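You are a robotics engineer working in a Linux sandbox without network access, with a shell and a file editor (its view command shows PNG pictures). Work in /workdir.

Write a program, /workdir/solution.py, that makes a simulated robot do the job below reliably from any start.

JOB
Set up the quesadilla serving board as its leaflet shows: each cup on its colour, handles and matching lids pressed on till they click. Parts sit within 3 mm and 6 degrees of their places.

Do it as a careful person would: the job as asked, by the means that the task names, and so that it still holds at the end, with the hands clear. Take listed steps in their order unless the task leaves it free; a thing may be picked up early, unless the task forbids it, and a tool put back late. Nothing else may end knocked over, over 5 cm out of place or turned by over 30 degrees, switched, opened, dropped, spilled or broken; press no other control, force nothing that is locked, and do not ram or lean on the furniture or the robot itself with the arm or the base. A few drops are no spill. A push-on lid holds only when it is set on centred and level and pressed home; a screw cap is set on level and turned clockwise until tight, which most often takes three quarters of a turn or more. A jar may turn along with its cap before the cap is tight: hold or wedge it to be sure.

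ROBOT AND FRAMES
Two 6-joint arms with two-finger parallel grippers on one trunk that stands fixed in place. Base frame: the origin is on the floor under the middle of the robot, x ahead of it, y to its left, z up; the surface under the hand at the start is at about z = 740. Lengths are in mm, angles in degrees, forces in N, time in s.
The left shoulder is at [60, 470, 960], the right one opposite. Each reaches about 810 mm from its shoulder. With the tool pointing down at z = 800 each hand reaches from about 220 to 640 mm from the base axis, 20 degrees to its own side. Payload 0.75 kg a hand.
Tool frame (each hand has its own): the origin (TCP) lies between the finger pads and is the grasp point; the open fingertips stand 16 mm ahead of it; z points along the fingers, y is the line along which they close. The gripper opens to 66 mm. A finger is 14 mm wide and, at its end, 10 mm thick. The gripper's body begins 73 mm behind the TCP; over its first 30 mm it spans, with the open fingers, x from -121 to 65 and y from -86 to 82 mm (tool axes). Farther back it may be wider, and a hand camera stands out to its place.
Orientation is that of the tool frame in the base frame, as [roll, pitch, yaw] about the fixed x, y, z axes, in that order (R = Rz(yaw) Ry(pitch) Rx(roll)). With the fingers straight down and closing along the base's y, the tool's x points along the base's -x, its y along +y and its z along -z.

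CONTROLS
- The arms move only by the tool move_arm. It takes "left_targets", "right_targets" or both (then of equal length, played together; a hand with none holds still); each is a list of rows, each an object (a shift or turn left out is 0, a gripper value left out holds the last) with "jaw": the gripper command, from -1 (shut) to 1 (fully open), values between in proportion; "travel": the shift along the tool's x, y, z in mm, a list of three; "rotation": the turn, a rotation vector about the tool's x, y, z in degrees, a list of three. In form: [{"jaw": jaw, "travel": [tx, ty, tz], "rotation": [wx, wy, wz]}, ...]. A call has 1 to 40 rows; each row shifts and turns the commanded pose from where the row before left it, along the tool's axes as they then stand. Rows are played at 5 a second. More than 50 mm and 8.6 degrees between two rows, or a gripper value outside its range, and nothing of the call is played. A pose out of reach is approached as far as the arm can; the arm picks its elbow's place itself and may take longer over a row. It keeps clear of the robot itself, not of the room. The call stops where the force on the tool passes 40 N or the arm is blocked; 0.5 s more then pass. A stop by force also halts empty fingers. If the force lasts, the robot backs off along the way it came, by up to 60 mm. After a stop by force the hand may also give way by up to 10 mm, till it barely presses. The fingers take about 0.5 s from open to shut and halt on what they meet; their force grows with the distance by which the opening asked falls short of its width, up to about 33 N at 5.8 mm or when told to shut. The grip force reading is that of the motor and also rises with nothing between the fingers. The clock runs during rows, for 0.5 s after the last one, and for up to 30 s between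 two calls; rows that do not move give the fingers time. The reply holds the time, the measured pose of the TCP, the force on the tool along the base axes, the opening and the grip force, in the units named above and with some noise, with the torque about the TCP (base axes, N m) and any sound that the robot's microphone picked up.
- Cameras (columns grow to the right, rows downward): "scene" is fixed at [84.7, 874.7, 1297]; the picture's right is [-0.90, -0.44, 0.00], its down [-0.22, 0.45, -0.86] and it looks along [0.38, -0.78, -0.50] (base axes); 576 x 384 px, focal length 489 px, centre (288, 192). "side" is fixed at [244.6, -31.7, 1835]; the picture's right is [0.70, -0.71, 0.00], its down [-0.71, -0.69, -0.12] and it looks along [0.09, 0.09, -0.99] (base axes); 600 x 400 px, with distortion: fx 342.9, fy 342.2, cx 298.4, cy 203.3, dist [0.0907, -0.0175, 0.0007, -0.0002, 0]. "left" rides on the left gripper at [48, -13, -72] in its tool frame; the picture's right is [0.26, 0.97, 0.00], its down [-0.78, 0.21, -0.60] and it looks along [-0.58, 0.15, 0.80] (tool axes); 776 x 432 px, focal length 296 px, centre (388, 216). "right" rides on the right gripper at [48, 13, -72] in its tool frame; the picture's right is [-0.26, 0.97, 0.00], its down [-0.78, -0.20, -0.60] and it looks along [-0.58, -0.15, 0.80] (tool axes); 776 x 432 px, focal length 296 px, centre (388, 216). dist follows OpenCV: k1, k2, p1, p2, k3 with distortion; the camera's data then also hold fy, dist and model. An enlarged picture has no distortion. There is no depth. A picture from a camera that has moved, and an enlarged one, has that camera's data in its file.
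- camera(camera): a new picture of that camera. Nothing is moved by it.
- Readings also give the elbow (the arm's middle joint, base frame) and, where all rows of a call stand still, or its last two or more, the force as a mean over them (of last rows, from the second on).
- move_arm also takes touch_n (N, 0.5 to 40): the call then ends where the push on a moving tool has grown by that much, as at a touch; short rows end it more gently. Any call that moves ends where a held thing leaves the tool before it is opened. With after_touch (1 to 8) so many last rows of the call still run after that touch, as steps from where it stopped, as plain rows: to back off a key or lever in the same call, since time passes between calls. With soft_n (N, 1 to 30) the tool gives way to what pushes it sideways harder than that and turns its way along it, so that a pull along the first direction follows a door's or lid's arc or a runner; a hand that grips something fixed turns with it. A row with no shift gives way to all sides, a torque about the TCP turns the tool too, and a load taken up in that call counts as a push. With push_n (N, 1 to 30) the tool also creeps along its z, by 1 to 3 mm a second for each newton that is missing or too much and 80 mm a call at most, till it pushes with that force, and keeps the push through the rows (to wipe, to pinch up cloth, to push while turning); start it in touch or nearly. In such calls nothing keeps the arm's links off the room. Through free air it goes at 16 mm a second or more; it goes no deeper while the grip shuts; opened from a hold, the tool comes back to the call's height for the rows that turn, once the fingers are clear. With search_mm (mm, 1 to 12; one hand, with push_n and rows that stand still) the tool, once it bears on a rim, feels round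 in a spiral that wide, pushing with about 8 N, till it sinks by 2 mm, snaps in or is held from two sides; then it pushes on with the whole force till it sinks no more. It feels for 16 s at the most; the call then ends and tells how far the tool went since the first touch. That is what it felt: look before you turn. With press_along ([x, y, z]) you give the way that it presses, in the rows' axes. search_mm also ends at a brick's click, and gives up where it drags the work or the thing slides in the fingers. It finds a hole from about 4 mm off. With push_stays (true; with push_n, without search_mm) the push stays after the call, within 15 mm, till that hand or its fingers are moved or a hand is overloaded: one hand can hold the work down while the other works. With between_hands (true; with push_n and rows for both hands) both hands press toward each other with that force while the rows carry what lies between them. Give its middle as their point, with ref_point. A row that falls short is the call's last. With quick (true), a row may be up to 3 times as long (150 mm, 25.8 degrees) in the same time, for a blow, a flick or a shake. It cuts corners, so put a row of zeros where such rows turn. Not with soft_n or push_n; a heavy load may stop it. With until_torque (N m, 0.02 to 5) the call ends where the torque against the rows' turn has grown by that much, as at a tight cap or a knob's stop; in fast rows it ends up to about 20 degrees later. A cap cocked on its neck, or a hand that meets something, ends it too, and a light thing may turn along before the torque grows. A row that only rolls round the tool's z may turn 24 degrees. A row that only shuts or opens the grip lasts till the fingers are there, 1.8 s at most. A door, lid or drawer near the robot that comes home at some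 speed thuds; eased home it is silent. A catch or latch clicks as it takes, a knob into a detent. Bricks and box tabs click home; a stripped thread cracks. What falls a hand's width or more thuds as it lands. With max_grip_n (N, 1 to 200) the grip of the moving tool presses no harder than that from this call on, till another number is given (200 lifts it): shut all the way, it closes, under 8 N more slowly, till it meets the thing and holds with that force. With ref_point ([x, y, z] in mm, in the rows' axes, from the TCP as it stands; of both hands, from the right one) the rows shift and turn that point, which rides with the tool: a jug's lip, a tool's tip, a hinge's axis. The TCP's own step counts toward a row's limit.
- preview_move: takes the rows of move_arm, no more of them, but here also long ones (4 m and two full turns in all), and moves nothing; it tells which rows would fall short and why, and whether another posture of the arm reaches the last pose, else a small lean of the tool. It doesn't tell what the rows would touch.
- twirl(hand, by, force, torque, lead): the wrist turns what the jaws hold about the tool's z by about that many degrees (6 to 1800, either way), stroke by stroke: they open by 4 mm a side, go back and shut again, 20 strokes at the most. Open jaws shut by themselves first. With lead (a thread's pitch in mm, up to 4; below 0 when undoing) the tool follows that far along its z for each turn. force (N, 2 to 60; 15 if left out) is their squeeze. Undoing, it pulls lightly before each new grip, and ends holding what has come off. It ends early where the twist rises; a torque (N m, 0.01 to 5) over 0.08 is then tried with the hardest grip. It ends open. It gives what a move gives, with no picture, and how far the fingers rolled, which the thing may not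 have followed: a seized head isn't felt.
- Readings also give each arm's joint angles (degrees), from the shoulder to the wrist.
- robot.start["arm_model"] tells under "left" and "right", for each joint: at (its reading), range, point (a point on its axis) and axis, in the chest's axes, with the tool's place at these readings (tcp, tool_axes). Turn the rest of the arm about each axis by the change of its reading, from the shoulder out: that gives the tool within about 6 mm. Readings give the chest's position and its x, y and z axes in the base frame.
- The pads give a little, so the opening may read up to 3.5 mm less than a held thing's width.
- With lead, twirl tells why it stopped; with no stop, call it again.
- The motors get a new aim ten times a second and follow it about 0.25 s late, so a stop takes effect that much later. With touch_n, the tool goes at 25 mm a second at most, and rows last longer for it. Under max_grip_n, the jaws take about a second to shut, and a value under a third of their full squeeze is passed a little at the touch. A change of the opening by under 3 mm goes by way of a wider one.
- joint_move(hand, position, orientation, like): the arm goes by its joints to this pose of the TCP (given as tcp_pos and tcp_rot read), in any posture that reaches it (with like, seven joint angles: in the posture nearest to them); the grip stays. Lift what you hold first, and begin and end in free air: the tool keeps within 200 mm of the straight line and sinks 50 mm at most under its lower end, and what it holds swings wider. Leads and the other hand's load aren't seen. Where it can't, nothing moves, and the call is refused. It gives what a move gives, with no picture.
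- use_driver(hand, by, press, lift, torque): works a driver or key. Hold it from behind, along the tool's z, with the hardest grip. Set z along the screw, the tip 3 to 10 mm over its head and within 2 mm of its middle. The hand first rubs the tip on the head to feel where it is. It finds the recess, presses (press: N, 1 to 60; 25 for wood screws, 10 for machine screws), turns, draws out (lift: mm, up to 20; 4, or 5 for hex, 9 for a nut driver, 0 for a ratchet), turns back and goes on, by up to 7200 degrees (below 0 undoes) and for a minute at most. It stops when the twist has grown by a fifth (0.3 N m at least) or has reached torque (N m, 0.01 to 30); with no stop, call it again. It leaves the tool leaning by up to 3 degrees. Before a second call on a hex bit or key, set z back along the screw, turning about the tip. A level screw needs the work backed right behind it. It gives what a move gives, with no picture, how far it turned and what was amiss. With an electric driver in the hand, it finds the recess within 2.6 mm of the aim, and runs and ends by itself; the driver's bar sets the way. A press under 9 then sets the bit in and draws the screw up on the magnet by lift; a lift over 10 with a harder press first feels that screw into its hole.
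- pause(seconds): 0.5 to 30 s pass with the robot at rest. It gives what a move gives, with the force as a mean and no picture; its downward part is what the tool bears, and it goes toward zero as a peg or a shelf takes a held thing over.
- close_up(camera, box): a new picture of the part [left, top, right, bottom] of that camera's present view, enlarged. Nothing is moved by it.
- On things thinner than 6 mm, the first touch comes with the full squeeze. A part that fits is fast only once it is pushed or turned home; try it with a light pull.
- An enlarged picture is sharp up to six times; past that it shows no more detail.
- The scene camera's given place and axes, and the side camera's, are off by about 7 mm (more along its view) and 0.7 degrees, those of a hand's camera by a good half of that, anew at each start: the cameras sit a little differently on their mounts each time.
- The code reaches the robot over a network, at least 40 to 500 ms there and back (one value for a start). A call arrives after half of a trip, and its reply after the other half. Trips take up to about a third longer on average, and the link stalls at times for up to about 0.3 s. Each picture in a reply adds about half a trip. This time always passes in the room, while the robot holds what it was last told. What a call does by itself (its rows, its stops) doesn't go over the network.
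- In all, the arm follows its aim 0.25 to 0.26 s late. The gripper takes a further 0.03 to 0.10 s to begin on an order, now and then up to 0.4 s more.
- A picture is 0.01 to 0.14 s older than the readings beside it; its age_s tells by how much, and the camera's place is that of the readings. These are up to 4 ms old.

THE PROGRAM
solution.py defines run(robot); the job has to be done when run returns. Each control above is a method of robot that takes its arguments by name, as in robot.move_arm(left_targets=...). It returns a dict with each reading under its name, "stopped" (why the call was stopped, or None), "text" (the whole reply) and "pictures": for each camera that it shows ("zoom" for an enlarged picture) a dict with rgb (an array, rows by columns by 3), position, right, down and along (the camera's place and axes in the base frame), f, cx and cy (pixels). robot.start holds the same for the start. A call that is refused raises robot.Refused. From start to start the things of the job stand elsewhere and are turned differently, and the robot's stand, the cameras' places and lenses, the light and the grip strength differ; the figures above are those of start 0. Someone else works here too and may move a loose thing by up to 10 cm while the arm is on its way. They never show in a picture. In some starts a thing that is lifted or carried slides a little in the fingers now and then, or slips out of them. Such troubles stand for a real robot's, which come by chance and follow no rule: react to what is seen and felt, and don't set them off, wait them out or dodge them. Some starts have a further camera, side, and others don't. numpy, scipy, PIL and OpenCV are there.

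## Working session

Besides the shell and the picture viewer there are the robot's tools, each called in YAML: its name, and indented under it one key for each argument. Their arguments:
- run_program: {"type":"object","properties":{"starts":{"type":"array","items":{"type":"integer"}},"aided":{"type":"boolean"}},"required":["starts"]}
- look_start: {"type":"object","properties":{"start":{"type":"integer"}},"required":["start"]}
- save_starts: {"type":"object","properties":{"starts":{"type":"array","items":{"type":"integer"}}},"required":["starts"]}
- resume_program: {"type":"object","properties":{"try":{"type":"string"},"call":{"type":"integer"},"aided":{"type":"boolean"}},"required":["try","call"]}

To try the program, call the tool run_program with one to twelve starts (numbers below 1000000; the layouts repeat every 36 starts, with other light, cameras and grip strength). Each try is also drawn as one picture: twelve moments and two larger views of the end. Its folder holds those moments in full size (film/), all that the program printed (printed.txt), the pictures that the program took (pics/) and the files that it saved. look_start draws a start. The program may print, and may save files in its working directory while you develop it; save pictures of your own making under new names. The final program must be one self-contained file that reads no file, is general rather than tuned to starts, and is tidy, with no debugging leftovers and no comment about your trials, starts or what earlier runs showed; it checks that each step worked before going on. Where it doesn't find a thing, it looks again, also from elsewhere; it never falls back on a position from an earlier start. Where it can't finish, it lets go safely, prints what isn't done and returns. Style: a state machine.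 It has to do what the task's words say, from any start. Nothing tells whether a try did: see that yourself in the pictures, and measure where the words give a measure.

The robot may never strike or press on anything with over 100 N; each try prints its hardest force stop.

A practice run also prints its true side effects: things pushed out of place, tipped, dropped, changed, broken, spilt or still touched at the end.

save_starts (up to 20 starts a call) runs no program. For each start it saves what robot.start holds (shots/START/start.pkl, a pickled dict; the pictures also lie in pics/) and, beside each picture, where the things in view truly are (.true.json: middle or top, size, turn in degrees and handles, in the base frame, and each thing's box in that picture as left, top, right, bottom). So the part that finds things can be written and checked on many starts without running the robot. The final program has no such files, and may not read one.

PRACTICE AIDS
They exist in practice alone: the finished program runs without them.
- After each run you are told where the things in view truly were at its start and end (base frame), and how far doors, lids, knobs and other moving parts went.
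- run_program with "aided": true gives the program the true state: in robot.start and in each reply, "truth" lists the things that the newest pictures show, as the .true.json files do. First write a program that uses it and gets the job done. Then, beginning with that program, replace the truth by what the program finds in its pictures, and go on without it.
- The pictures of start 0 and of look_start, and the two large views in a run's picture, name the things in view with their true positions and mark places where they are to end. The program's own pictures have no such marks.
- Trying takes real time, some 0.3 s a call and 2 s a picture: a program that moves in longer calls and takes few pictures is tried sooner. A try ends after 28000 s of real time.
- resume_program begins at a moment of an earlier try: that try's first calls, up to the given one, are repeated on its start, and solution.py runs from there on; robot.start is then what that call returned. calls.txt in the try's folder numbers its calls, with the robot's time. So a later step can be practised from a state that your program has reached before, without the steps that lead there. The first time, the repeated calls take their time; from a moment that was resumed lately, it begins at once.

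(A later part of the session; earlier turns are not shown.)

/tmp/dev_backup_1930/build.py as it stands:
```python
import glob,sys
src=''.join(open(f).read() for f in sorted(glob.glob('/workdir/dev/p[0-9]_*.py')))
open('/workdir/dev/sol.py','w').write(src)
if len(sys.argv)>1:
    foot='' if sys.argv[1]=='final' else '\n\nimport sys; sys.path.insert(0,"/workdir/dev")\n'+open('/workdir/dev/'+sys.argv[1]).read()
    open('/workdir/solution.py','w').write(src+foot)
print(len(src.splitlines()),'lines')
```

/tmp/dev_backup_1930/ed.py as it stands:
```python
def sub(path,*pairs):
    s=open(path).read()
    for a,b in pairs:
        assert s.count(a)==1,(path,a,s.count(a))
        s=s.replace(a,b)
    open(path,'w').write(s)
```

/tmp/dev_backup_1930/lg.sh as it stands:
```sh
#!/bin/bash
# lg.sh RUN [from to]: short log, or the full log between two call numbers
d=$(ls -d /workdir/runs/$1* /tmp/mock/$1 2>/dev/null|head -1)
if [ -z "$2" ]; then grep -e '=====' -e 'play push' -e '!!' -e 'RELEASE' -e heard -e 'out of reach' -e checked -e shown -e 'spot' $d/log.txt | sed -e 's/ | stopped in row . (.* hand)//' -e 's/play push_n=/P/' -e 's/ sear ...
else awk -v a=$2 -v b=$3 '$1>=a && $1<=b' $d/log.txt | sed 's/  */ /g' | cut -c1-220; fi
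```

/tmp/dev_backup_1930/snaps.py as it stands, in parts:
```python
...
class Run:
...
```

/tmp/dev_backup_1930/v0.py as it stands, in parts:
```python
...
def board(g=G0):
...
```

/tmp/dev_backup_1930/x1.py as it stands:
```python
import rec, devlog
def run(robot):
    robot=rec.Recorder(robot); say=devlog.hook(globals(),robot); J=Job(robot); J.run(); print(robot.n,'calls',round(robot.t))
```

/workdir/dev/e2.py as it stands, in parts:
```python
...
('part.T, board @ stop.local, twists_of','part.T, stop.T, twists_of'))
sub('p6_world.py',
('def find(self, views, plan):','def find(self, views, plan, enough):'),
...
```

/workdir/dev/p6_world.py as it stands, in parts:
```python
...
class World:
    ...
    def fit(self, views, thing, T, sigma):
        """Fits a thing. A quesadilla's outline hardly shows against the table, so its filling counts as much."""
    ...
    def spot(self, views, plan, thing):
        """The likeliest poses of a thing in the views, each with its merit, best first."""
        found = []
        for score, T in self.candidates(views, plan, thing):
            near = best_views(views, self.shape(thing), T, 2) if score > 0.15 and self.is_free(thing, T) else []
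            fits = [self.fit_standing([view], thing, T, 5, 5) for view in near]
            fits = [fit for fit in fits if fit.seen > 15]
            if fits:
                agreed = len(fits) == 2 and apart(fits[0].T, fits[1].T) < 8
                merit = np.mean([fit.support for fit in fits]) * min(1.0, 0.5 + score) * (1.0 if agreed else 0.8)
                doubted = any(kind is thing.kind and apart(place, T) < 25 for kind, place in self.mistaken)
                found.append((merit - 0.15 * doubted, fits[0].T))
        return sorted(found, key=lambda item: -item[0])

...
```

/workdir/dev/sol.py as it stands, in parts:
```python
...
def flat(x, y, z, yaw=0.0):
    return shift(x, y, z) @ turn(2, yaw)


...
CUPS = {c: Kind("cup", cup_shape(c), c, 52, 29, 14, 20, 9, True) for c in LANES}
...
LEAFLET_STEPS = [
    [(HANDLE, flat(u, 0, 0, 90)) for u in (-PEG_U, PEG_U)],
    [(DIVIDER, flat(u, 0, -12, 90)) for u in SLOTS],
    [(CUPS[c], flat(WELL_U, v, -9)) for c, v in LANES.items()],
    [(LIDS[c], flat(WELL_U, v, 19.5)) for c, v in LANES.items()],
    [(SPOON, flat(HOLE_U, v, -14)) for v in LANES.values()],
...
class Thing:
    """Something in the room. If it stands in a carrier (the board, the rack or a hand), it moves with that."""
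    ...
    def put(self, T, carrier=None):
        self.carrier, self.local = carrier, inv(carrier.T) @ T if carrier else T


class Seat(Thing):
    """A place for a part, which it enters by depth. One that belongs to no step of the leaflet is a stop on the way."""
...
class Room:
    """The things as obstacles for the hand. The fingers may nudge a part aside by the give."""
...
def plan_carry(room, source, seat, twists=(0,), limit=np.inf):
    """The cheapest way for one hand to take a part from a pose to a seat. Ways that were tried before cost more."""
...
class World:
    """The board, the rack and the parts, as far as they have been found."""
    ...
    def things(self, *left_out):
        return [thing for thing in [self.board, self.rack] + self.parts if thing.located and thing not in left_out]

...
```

View /tmp/m.png

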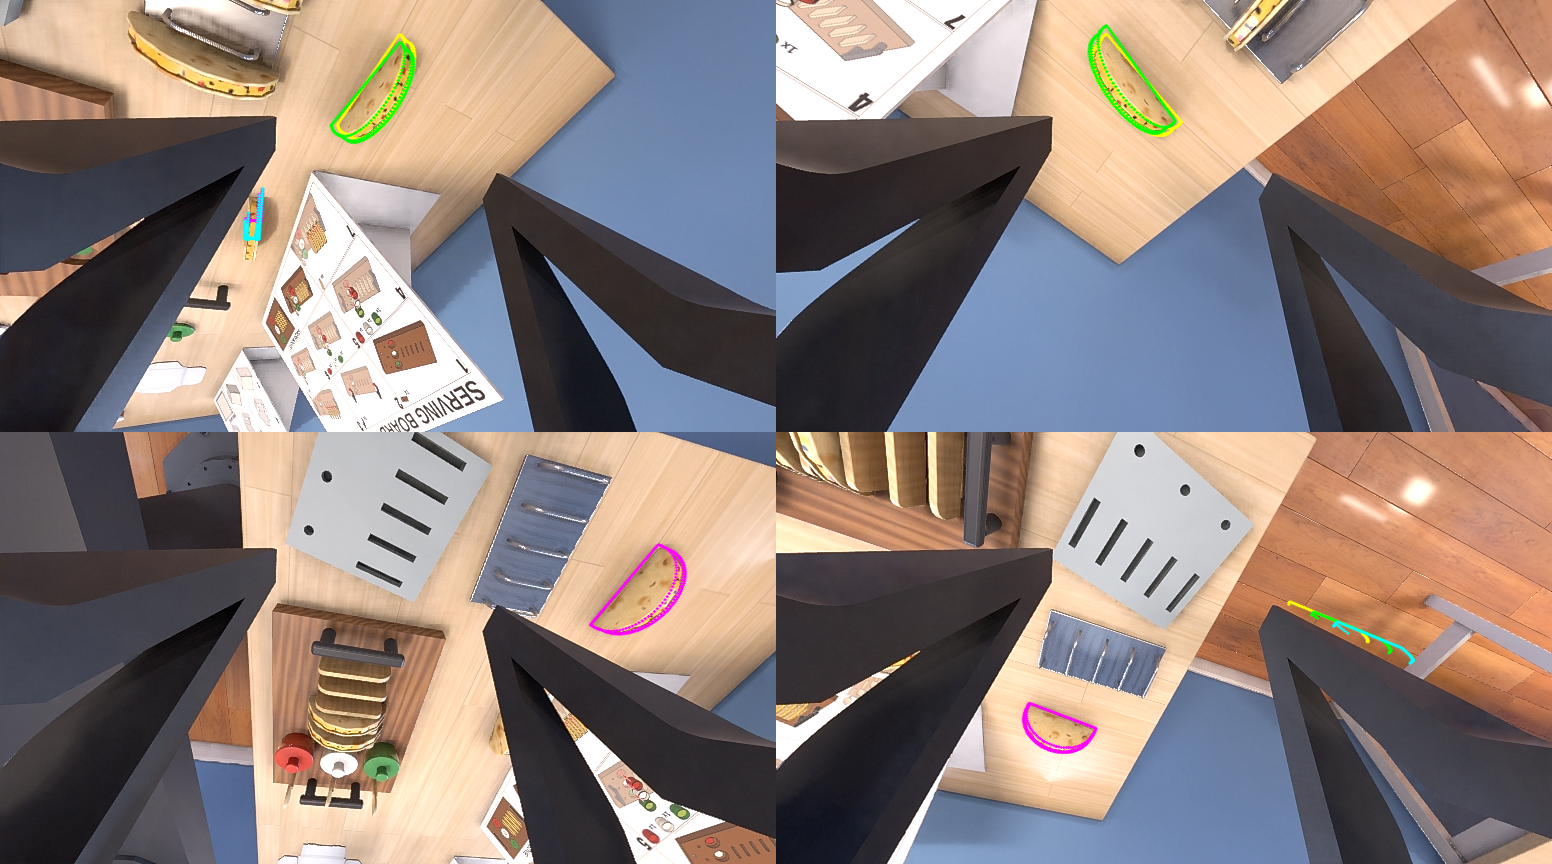

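```bash
cd /workdir/dev; cat > e.py <<'E'
from ed import sub
sub('p6_world.py',("merit = np.mean([fit.support for fit in fits]) * min(1.0, 0.5 + score) * (1.0 if agreed else 0.8)",
"merit = np.mean([fit.support * min(1.0, 0.4 + fit.share) for fit in fits])\n                merit *= min(1.0, 0.5 + score) * (1.0 if agreed else 0.8)"))
E
python e.py; python build.py x1.py; bash lg.sh 021_start18 268 300 | grep -v -e ' fit ' | cut -c1-190; bash lg.sh 021_start11 334 350 | cut -c1-170;  python - <<'E'
import snaps
for run,a,b,w in (('021_start18',262,295,'cup'),('021_start11',325,352,'guac'),('021_start11',528,552,'ques')):
  R=snaps.Run('/workdir/runs/'+run)
  for x in R.snaps:
    if a<x['n']<b and x['truth']:
        T=x['truth']; T=T['things'] if isinstance(T,dict) else T
        print(x['n'],[(t['name'][:6],t['centre'],t['yaw'],t.get('tilt')) for t in T if w in t['name']])
E
```

```text
1905 lines
268 move r 1 [ 337.8 -501.8 1035.9] err [-0.3 0.3 5.3] 0.7 Fz -3.9 op 66.2 
270 move r 10 [ 366.2 -328.9 847.9] err [ 2.5 -1.5 3.1] 0.5 Fz 2.9 op 66.2 
272 move r 3 [ 366.2 -328.5 809.4] err [ 1.7 -0.2 -0.1] 0.4 Fz 2.3 op 66.2 
273 -- GRASP
274 move r 3 [ 366.4 -328.6 797.4] err [0.4 1.2 0.6] 0.6 Fz 2.8 op 66.2 
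275 move r 4 [ 366.4 -328.6 782.4] err [-0.3 0.3 -0.8] 0.3 Fz 1.9 op 66.2 
276 move r 2 [ 366.4 -328.6 777.4] err [-0.3 -0.2 0.2] 0.3 Fz 2.3 op 66.2 
277 play max_grip_n=20 [ 367.2 -328.8 777.7] op 51.4 grip 19.5 F [-2.8 -0.5 -0.2] 
278 move r 3 [ 367.2 -328.8 785.7] err [-2.9 -2.1 -3.4] 0.4 Fz -5.4 op 51.4 
279 move r 5 [ 367.2 -328.8 822.7] err [ 1.2 1.3 -2.8] 0.2 Fz -4.3 op 51.4 
279 -- ALIGN
280 move r 14 [323.9 -79.9 874.7] err [ 37.1 -207.2 7.4] 26.8 Fz -1.2 op 15.4 stopped in row 7 (right hand): the held thing left the tool
280 !! ALIGN: the right arm did not get there: stopped in row 7 (right hand): the held thing left the tool; the commanded pose is now the measured one
280 -- RECOVER
282 play max_grip_n=200.0 [ 361.4 -288.8 881.4] op 8.1 grip 0.0 F [ 3.5 2.1 -2.2] 
282 -- SEARCH
283 move r 1 [ 361.4 -288.8 881.4] err [-1.7 -1.1 -2.5] 0.2 Fz -0.9 op 8.1 
285 move r 11 [ 339.7 -298.1 989.2] err [0.9 0.2 2.1] 0.3 Fz -4.0 op 66.1 
287 move r 16 [ 367.8 -306.7 989.2] err [0.4 1.6 2.8] 0.5 Fz -0.5 op 66.1 
288 spot red cup 0.91(360,-291,0) 0.74(360,-291,0) 0.70(359,-291,0) 0.35(480,-348,0) 0.32(480,-348,0)
288 ===== red cup from [ 360.0 -292.0 739.9] to [ 54.0 -63.0] right cost 0.1 lean 0 open 66
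289 move r 10 [ 362.9 -290.3 847.9] err [-0.1 0.1 -0.8] 0.5 Fz 2.4 op 66.1 
291 move r 3 [ 362.8 -289.8 809.7] err [0.8 1.0 1.0] 0.5 Fz 2.9 op 66.1 
292 -- GRASP
293 move r 4 [ 362.7 -289.9 797.6] err [ 0.3 0.3 -0.0] 0.7 Fz 3.0 op 66.1 
294 move r 4 [ 362.7 -289.9 782.6] err [-0.7 -0.2 0.3] 0.5 Fz 2.6 op 66.1 
295 move r 3 [ 362.7 -289.9 777.6] err [ 0.2 -0.4 0.8] 0.6 Fz 1.9 op 66.1 
296 play max_grip_n=20 [ 364.7 -289.7 779.9] op 49.9 grip 19.6 F [-1.4 -0.9 2.6] 
297 move r 3 [ 364.7 -289.7 787.9] err [ 0.4 0.1 -2.5] 0.3 Fz -5.3 op 49.9 
298 move r 5 [ 364.7 -289.7 824.9] err [-1.4 -0.2 -2.6] 0.5 Fz -5.0 op 49.9 
298 -- ALIGN
299 move r 13 [324.6 -78.8 876.6] err [-1.0 -3.2 -3.2] 0.3 Fz 0.6 op 49.9 
334 move r 4 [ 326.4 -219.8 784.2] err [-0.4 0.3 -0.0] 0.6 Fz 2.2 op 65.9 
335 move r 3 [ 326.4 -219.8 779.2] err [ 0.5 0.6 -0.2] 0.6 Fz 3.0 op 65.9 
336 play max_grip_n=20 [ 327.3 -218.0 779.1] op 50.1 grip 17.7 F [-2.1 -1.4 -0.2] 
337 move r 3 [ 327.3 -218.0 787.1] err [-0.6 0.3 -2.9] 0.2 Fz -4.8 op 50.1 
338 move r 5 [ 327.3 -218.0 824.1] err [-0.4 -1.7 -1.9] 0.2 Fz 0.1 op 14.7 stopped in row 6 (right hand): the held thing left the tool
338 !! GRASP: the right arm did not get there: stopped in row 6 (right hand): the held thing left the tool; the commanded pose is now the measured one
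338 -- RECOVER
340 play max_grip_n=200.0 [ 326.5 -219.7 822.2] op 7.9 grip 0.1 F [0.3 0.8 0.1] 
341 move r 3 [ 326.5 -219.7 830.2] err [-1.1 -1.3 -3.1] 0.7 Fz -4.5 op 7.9 
342 move r 5 [ 326.5 -219.7 862.2] err [-0.7 -0.3 -3.1] 0.6 Fz -3.8 op 7.9 
342 -- SEARCH
343 move r 1 [ 325.7 -220.0 865.6] err [-0.5 -0.5 -2.7] 0.5 Fz -5.2 op 7.9 
345 move r 22 [ 312.0 -232.5 989.2] err [-0.5 0.8 -0.5] 0.1 Fz -3.6 op 66.1 
347 move r 16 [ 341.3 -235.2 989.2] err [1.2 0.8 2.0] 0.3 Fz -0.3 op 66.1 
348 fit 96 green cup sup 0.18 seen 145 share 0.61 d [ -1.2 -5.1 0.5 12.5 -24.0 -0.0] at [441.5 -28.2 756.3]
348 spot green cup 0.87(326,-218,0) 0.34(445,-211,0) 0.33(445,-211,0)
348 ===== green cup from [ 326.1 -218.6 739.9] to [54.0 63.0] right cost 0.7 lean 16 open 66
349 move r 9 [ 332.7 -229.9 846.6] err [ 2.3 -0.2 1.3] 0.6 Fz 3.4 op 66.1 
350 fit 97 green cup sup 0.90 seen 129 share 1.00 d [ 0.5 -0.4 0.8 0.0 0.0 0.0] at [ 326.6 -219.0 740.8]
264 [('salsa ', [367.0, -331.0, 757.0], -175.0, 0), ('sour c', [608.0, -428.0, 757.0], -23.0, 0), ('guacam', [395.0, -250.0, 757.0], 68.0, 0)]
271 [('salsa ', [367.0, -331.0, 757.0], -175.0, 0), ('sour c', [608.0, -428.0, 757.0], -23.0, 0), ('guacam', [395.0, -250.0, 757.0], 68.0, 0)]
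273 [('salsa ', [367.0, -331.0, 757.0], -175.0, 0), ('sour c', [608.0, -428.0, 757.0], -23.0, 0), ('guacam', [395.0, -250.0, 757.0], 68.0, 0)]
286 [('salsa ', [363.0, -292.0, 757.0], -167.0, 0), ('sour c', [608.0, -428.0, 757.0], -23.0, 0), ('guacam', [395.0, -250.0, 757.0], 68.0, 0)]
288 [('salsa ', [363.0, -292.0, 757.0], -167.0, 0), ('sour c', [608.0, -428.0, 757.0], -23.0, 0), ('guacam', [395.0, -250.0, 757.0], 68.0, 0)]
290 [('salsa ', [363.0, -292.0, 757.0], -167.0, 0), ('sour c', [608.0, -428.0, 757.0], -23.0, 0), ('guacam', [395.0, -250.0, 757.0], 68.0, 0)]
292 [('salsa ', [363.0, -292.0, 757.0], -167.0, 0), ('sour c', [608.0, -428.0, 757.0], -23.0, 0), ('guacam', [395.0, -250.0, 757.0], 68.0, 0)]
326 [('guacam', [321.0, -221.0, 757.0], -166.0, 0)]
330 [('guacam', [321.0, -221.0, 757.0], -166.0, 0)]
332 [('guacam', [321.0, -221.0, 757.0], -166.0, 0)]
346 [('guacam', [321.0, -220.0, 757.0], -165.0, 0)]
348 [('guacam', [321.0, -220.0, 757.0], -165.0, 0)]
350 [('guacam', [321.0, -220.0, 757.0], -165.0, 0)]
529 [('toaste', [590.0, 129.0, 766.0], 163.0, 0), ('toaste', [544.0, 139.0, 766.0], -2.0, 0), ('toaste', [477.0, 312.0, 766.0], -175.0, 0), ('toaste', [641.0, 280.0, 766.0], -7.0, 0)]
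531 [('toaste', [590.0, 129.0, 766.0], 163.0, 0), ('toaste', [544.0, 139.0, 766.0], -2.0, 0), ('toaste', [477.0, 312.0, 766.0], -175.0, 0), ('toaste', [641.0, 280.0, 766.0], -7.0, 0)]
533 [('toaste', [590.0, 129.0, 766.0], 163.0, 0), ('toaste', [544.0, 139.0, 766.0], -2.0, 0), ('toaste', [477.0, 312.0, 766.0], -175.0, 0), ('toaste', [641.0, 280.0, 766.0], -7.0, 0)]
547 [('toaste', [590.0, 129.0, 766.0], 163.0, 0), ('toaste', [544.0, 139.0, 766.0], -2.0, 0), ('toaste', [479.0, 312.0, 766.0], -176.0, 0), ('toaste', [641.0, 280.0, 766.0], -7.0, 0)]
549 [('toaste', [590.0, 129.0, 766.0], 163.0, 0), ('toaste', [544.0, 139.0, 766.0], -2.0, 0), ('toaste', [479.0, 312.0, 766.0], -176.0, 0), ('toaste', [641.0, 280.0, 766.0], -7.0, 0)]
551 [('toaste', [590.0, 129.0, 766.0], 163.0, 0), ('toaste', [544.0, 139.0, 766.0], -2.0, 0), ('toaste', [479.0, 312.0, 766.0], -176.0, 0), ('toaste', [641.0, 280.0, 766.0], -7.0, 0)]
```

```bash
cd /workdir/dev; cat > t12.py <<'E'
import sol as S, numpy as np
from sol import *
for gz in (29,26,24):
    out=[]
    for k in CUPS.values(): k.grip_z=gz
    for by,col in ((-129,'red'),(120,'green'),(120,'red'),(0,'white')):
        W=World(); W.board.put(flat(410,by,764,-90))
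        for p in W.parts: p.carrier=p.local=None
        for st in LEAFLET_STEPS[:2]:
            for k,l in st: W.parts.append(Thing(k,l,W.board))
        for k,l in LEAFLET_STEPS[2]:
            if k.colour==col: seat=Seat(k,l,W.board,9,2)
            else: W.parts.append(Thing(k,l,W.board))
        room=Room(W.things(),0)
        for x,y in ((300,-340),(500,-400),(680,-190),(720,-185),(654,78),(700,-50),(620,0),(740,-300)):
            c=plan_carry(room,flat(x,y,740),seat); out.append('%4.1f/%s'%(c.cost,c.lean))
        out.append('|')
    print(gz,' '.join(out))
E
OMP_NUM_THREADS=1 python t12.py
```

```text
29  0.4/0  0.0/0  3.3/32  8.1/48 10.5/48  inf/None  inf/None  6.1/40 |  4.7/32  4.1/32  5.0/32  inf/None  7.5/40  inf/None  inf/None  8.5/40 |  1.3/16  0.8/16  2.9/32  7.7/48  6.6/40  inf/None  inf/None  5.6/40 |  0.4/0  0.1/0  4.2/32 10.5/48  inf/None  inf/None  inf/None  7.2/40 |
26  0.4/0  0.0/0  3.4/32  8.7/48 12.1/48  inf/None  inf/None  6.4/40 |  5.5/32  5.0/32  5.9/32  inf/None  9.0/40  inf/None  inf/None 10.1/40 |  1.4/16  0.8/16  3.1/32  8.2/48  6.9/40  inf/None  inf/None  6.0/40 |  0.6/0  0.1/8  3.8/32 12.6/48  inf/None  inf/None  inf/None  7.7/40 |
24  0.4/0  0.0/0  3.4/32  9.1/48 13.5/48  inf/None  inf/None  6.8/40 |  5.7/32  5.2/32  6.1/32  inf/None  inf/None  inf/None  inf/None 11.5/40 |  1.5/16  0.9/16  3.5/32  9.3/48  7.8/48  inf/None  inf/None  6.9/40 |  0.6/0  0.2/8  4.0/32 13.7/48  inf/None  inf/None  inf/None  8.0/40 |
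```

```bash
cd /workdir/dev; wc -l p*.py; cat p2_shapes.py
```

```text
  456 p1_geom.py
  158 p2_shapes.py
  232 p3_seeing.py
  235 p4_arm.py
  129 p5_plan.py
  110 p6_world.py
  585 p7_job.py
 1905 total


# ---------------------------------------------------------------- the things of the job

TABLE_Z, BOARD_Z = 740.0, 764.0
SLOTS = [-112.0 + 29 * k for k in range(5)]
WELL_U, HOLE_U, PEG_U, PEG_V = 54.0, 105.0, 143.0, 36.0
RACK_SLOTS, RACK_HOLES, RACK_HOLE_Y = (-60, -30, 0, 30, 60), (-50, 0, 50), -80
DISH_Z = 68.5
LANES = {"red": -63.0, "white": 0.0, "green": 63.0}
DARKER, YELLOWER = (-1, 0, 0), (0, 0, 1)
TINT = {"red": (0, 1, 0), "white": (0.7, -0.5, -0.5), "green": (0, -1, 0)}


def rectangle(x0, x1, y0, y1, z=0.0):
    return [(x0, y0, z), (x1, y0, z), (x1, y1, z), (x0, y1, z)]


class BoardShape(Shape):
    """The board, with its origin in the middle of its top and x toward the wells."""

    def __init__(self):
        marks = [loop(rectangle(u - 3.6, u + 3.6, -25.6, 25.6), 3, DARKER, trim=1) for u in SLOTS]
        for colour, v in LANES.items():
            marks += [circle(WELL_U, v, -9.6, 14, 3, TINT[colour]), circle(WELL_U, v, 0, 24, 4, DARKER, 0.4),
                      circle(HOLE_U, v, 0, 4.8, 2, DARKER)]
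        marks.append(loop(rectangle(-160, 160, -100, 100), 6, DARKER, 0.5, trim=2))
        super().__init__([Solid(box(-160, 160, -100, 100, -24, 0), drawn=False)], marks)

    def seen_marks(self, eye):
        place, inward = self.marks[:, :3], self.marks[:, 6:9]
        at_top = place + (eye - place) * (place[:, 2:] / (place[:, 2:] - eye[2]))
        sunk = (place[:, 2] < 0) & (np.linalg.norm((at_top - place - 14 * inward)[:, :2], axis=1) > 22.5)
        facing = ((eye - place) * inward).sum(1) < 0
        near_side = (self.marks[:, 12] == 0.5) & facing
        return self.marks[~(sunk | near_side)]


def rack_shape():
    slots = [loop(rectangle(x - 3.6, x + 3.6, -25.6, 25.6, 18), 3, DARKER, 0.6, trim=1) for x in RACK_SLOTS]
    holes = [circle(x, RACK_HOLE_Y, 18, 4.8, 2, DARKER, 0.6) for x in RACK_HOLES]
    return Shape([Solid(box(-72.4, 72.4, -96.5, 48.7, 0, 18))], slots + holes, crease=0.7)


def cup_shape(colour):
    wall, rim = lathe([(20.2, 0), (23.4, 18), (25.2, 31.8)]), lathe([(26, 31.8), (26, 32.7), (25.1, 33.6)])
    return Shape([Solid(wall, drawn=False), Solid(rim)], [circle(0, 0, 33.6, 22.8, 2, weight=0.7)], TINT[colour], 0.8)


def lid_shape(colour):
    return Shape([Solid(lathe([(26.7, 5), (26.7, 8.1), (26, 8.8)])), Solid(lathe([(7.4, 8.8), (7.4, 21.6)], 16), 1.5),
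                  Solid(lathe([(8.3, 21.6), (8.3, 23.5), (7.3, 24.5)], 16), 1.5)], contrast=TINT[colour], crease=0.3)


def rounded(x, z, radius, count=5):
    """A quarter circle that rounds the corner at (x, z)."""
    return [(x - radius + radius * np.cos(a), z - radius + radius * np.sin(a)) for a in np.linspace(0, np.pi / 2, count)]


def handle_shape():
    bar = np.vstack([box(-49.7 + 6.9 - y, 49.7 - 6.9 + y, -y, y, 32.3 - z, 32.3 + z) for y, z in rounded(6.9, 5.8, 3.5, 3)])
    posts = [Solid(lathe([(7.9, 0), (7.9, 26.5)], 16, x)) for x in (-PEG_V, PEG_V)]
    return Shape([Solid(bar)] + posts, contrast=DARKER, crease=0)


def divider_shape():
    plate = [(side * x, z) for side in (1, -1) for x, z in rounded(41, 45.8, 8) + [(41, 12)]]
    return Shape([Solid(slab(plate, 5.8)), Solid(box(-25, 25, -2.9, 2.9, 0, 12))], crease=0.7)


def spoon_shape():
    dish = [np.insert(ring(k, 24)[:, :2] * (11.2, 16.1) + (0, DISH_Z), 1, y, axis=1)
            for k, y in ((1, -2.45), (0.945, -0.2), (0.66, 1.8), (0.35, 2.75))]
    return Shape([Solid(lathe([(3.9, 0), (3.9, 55.6)], 12), 2.5), Solid(np.vstack(dish), 1.2)], crease=0.1)


def quesadilla_shape():
    arc, inner = (ring(1, 32)[:17, :2] * size for size in ((52.3, 51.7), (51.6, 50.3)))
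    seams = [np.r_[np.insert(a + t * (b - a), 1, side * 4.6), np.insert(unit(b - a), 1, 0), 0, -side, 0, YELLOWER, 1]
             for side in (1, -1) for a, b in zip(arc, arc[1:]) for t in (1 / 6, 3 / 6, 5 / 6)]
    layers = [Solid(slab(inner, 9.1), 0.7)] + [Solid(slab(arc, 2.8) + (0, y, 0)) for y in (-5.95, 5.95)]
    return Shape(layers, [np.array(seams)], [YELLOWER, (0, 0, 0), (0, 0, 0)], crease=0)


FINGER_WEDGE = np.array([(x, y, 16.0) for x in (8.2, -1.7) for y in (0.1, 1.95)]
                        + [(x, y, -36.4) for x in (18.65, -20.7) for y in (5.4, 25.0)])
FINGER_ROOT = np.array([(x, y, z) for x, z, y0, y1 in ((18, -36, 5, 25), (-21, -36, 5, 25), (25, -46, 6, 30),
                                                       (28, -58, 6, 32), (25, -75, 6, 34), (-32, -60, 6, 32),
                                                       (-32, -75, 6, 34)) for y in (y0, y1)], float)
FINGERTIP = np.array([3.3, 0.0, 16.0])
FINGER = [Solid(box(-3.7, 10.3, 0, 10, -4, 16)), Solid(FINGER_WEDGE), Solid(FINGER_ROOT)]
HAND_BODY = [Solid(box(*sides), drawn=False) for sides in ((-122, -30, -28, 28, -140, -92), (-32, 32, -86, 86, -115, -73),
                                                           (30, 66, -32, 32, -105, -68), (-45, 45, -45, 45, -230, -110))]


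@functools.lru_cache(maxsize=None)
def fingers(opening, drawn=False):
    return Shape([Solid((piece + (0, opening / 2, 0)) * (1, side, 1), 1.0, drawn and piece is FINGER_WEDGE)
                  for side in (1, -1) for piece in (FINGER_WEDGE, FINGER_ROOT)], contrast=DARKER, crease=0)


class Kind:
    """A sort of part. Its origin is the middle of its foot, and x is its long axis. It is gripped across y
    at grip_z, where it is so wide, with the jaws open by spare more; it enters its seat by depth."""

    def __init__(self, name, shape, colour=None, width=0.0, grip_z=0.0, spare=0.0, squeeze=0.0, depth=0.0, round_=False):
        self.name, self.shape, self.colour, self.round = name, shape, colour, round_
        self.title, self.clicks = f"{colour} {name}" if round_ else name, name in ("handle", "lid")
        self.width, self.grip_z, self.spare, self.squeeze, self.depth = width, grip_z, spare, squeeze, depth
        self.height = shape.corners[:, 2].max()
        self.turns = range(0, 360, 15) if round_ else (0, 180)
        self.leans = sorted(range(0 if round_ or name == "spoon" else -56, 57, 8), key=abs)


BOARD = Kind("board", BoardShape())
RACK = Kind("rack", rack_shape(), "grey")
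HANDLE = Kind("handle", handle_shape(), "black", 14, 33, 18, 200, 10)
DIVIDER = Kind("divider", divider_shape(), None, 6, 35, 12, 200, 12)
SPOON = Kind("spoon", spoon_shape(), None, 7, 46, 24, 22, 14)
QUESADILLA = Kind("quesadilla", quesadilla_shape(), "orange", 15, 44, 10, 15, 34)
CUPS = {c: Kind("cup", cup_shape(c), c, 52, 29, 14, 20, 9, True) for c in LANES}
LIDS = {c: Kind("lid", lid_shape(c), c, 16, 19, 18, 200, 5, True) for c in LANES}
RACK_SEATS = [(DIVIDER, flat(x, 0, 6, 90)) for x in RACK_SLOTS] + [(SPOON, flat(x, RACK_HOLE_Y, 4)) for x in RACK_HOLES]
LEAFLET_STEPS = [
    [(HANDLE, flat(u, 0, 0, 90)) for u in (-PEG_U, PEG_U)],
    [(DIVIDER, flat(u, 0, -12, 90)) for u in SLOTS],
    [(CUPS[c], flat(WELL_U, v, -9)) for c, v in LANES.items()],
    [(LIDS[c], flat(WELL_U, v, 19.5)) for c, v in LANES.items()],
    [(SPOON, flat(HOLE_U, v, -14)) for v in LANES.values()],
    [(QUESADILLA, flat(u + 14.5, 0, 0, 90)) for u in SLOTS[:4]],
]


class Thing:
    """Something in the room. If it stands in a carrier (the board, the rack or a hand), it moves with that."""

    def __init__(self, kind, local=None, carrier=None):
        self.kind, self.local, self.carrier, self.haunts = kind, local, carrier, []

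    @property
    def located(self):
        return self.local is not None and (self.carrier is None or self.carrier.located)

    @property
    def T(self):
        return self.carrier.T @ self.local if self.carrier else self.local

    def put(self, T, carrier=None):
        self.carrier, self.local = carrier, inv(carrier.T) @ T if carrier else T


class Seat(Thing):
    """A place for a part, which it enters by depth. One that belongs to no step of the leaflet is a stop on the way."""

    def __init__(self, kind, local, carrier, depth=0.0, step=None):
        super().__init__(kind, local, carrier)
        self.depth, self.step = depth, step
        self.part, self.tries, self.attempts = None, 0, []
```

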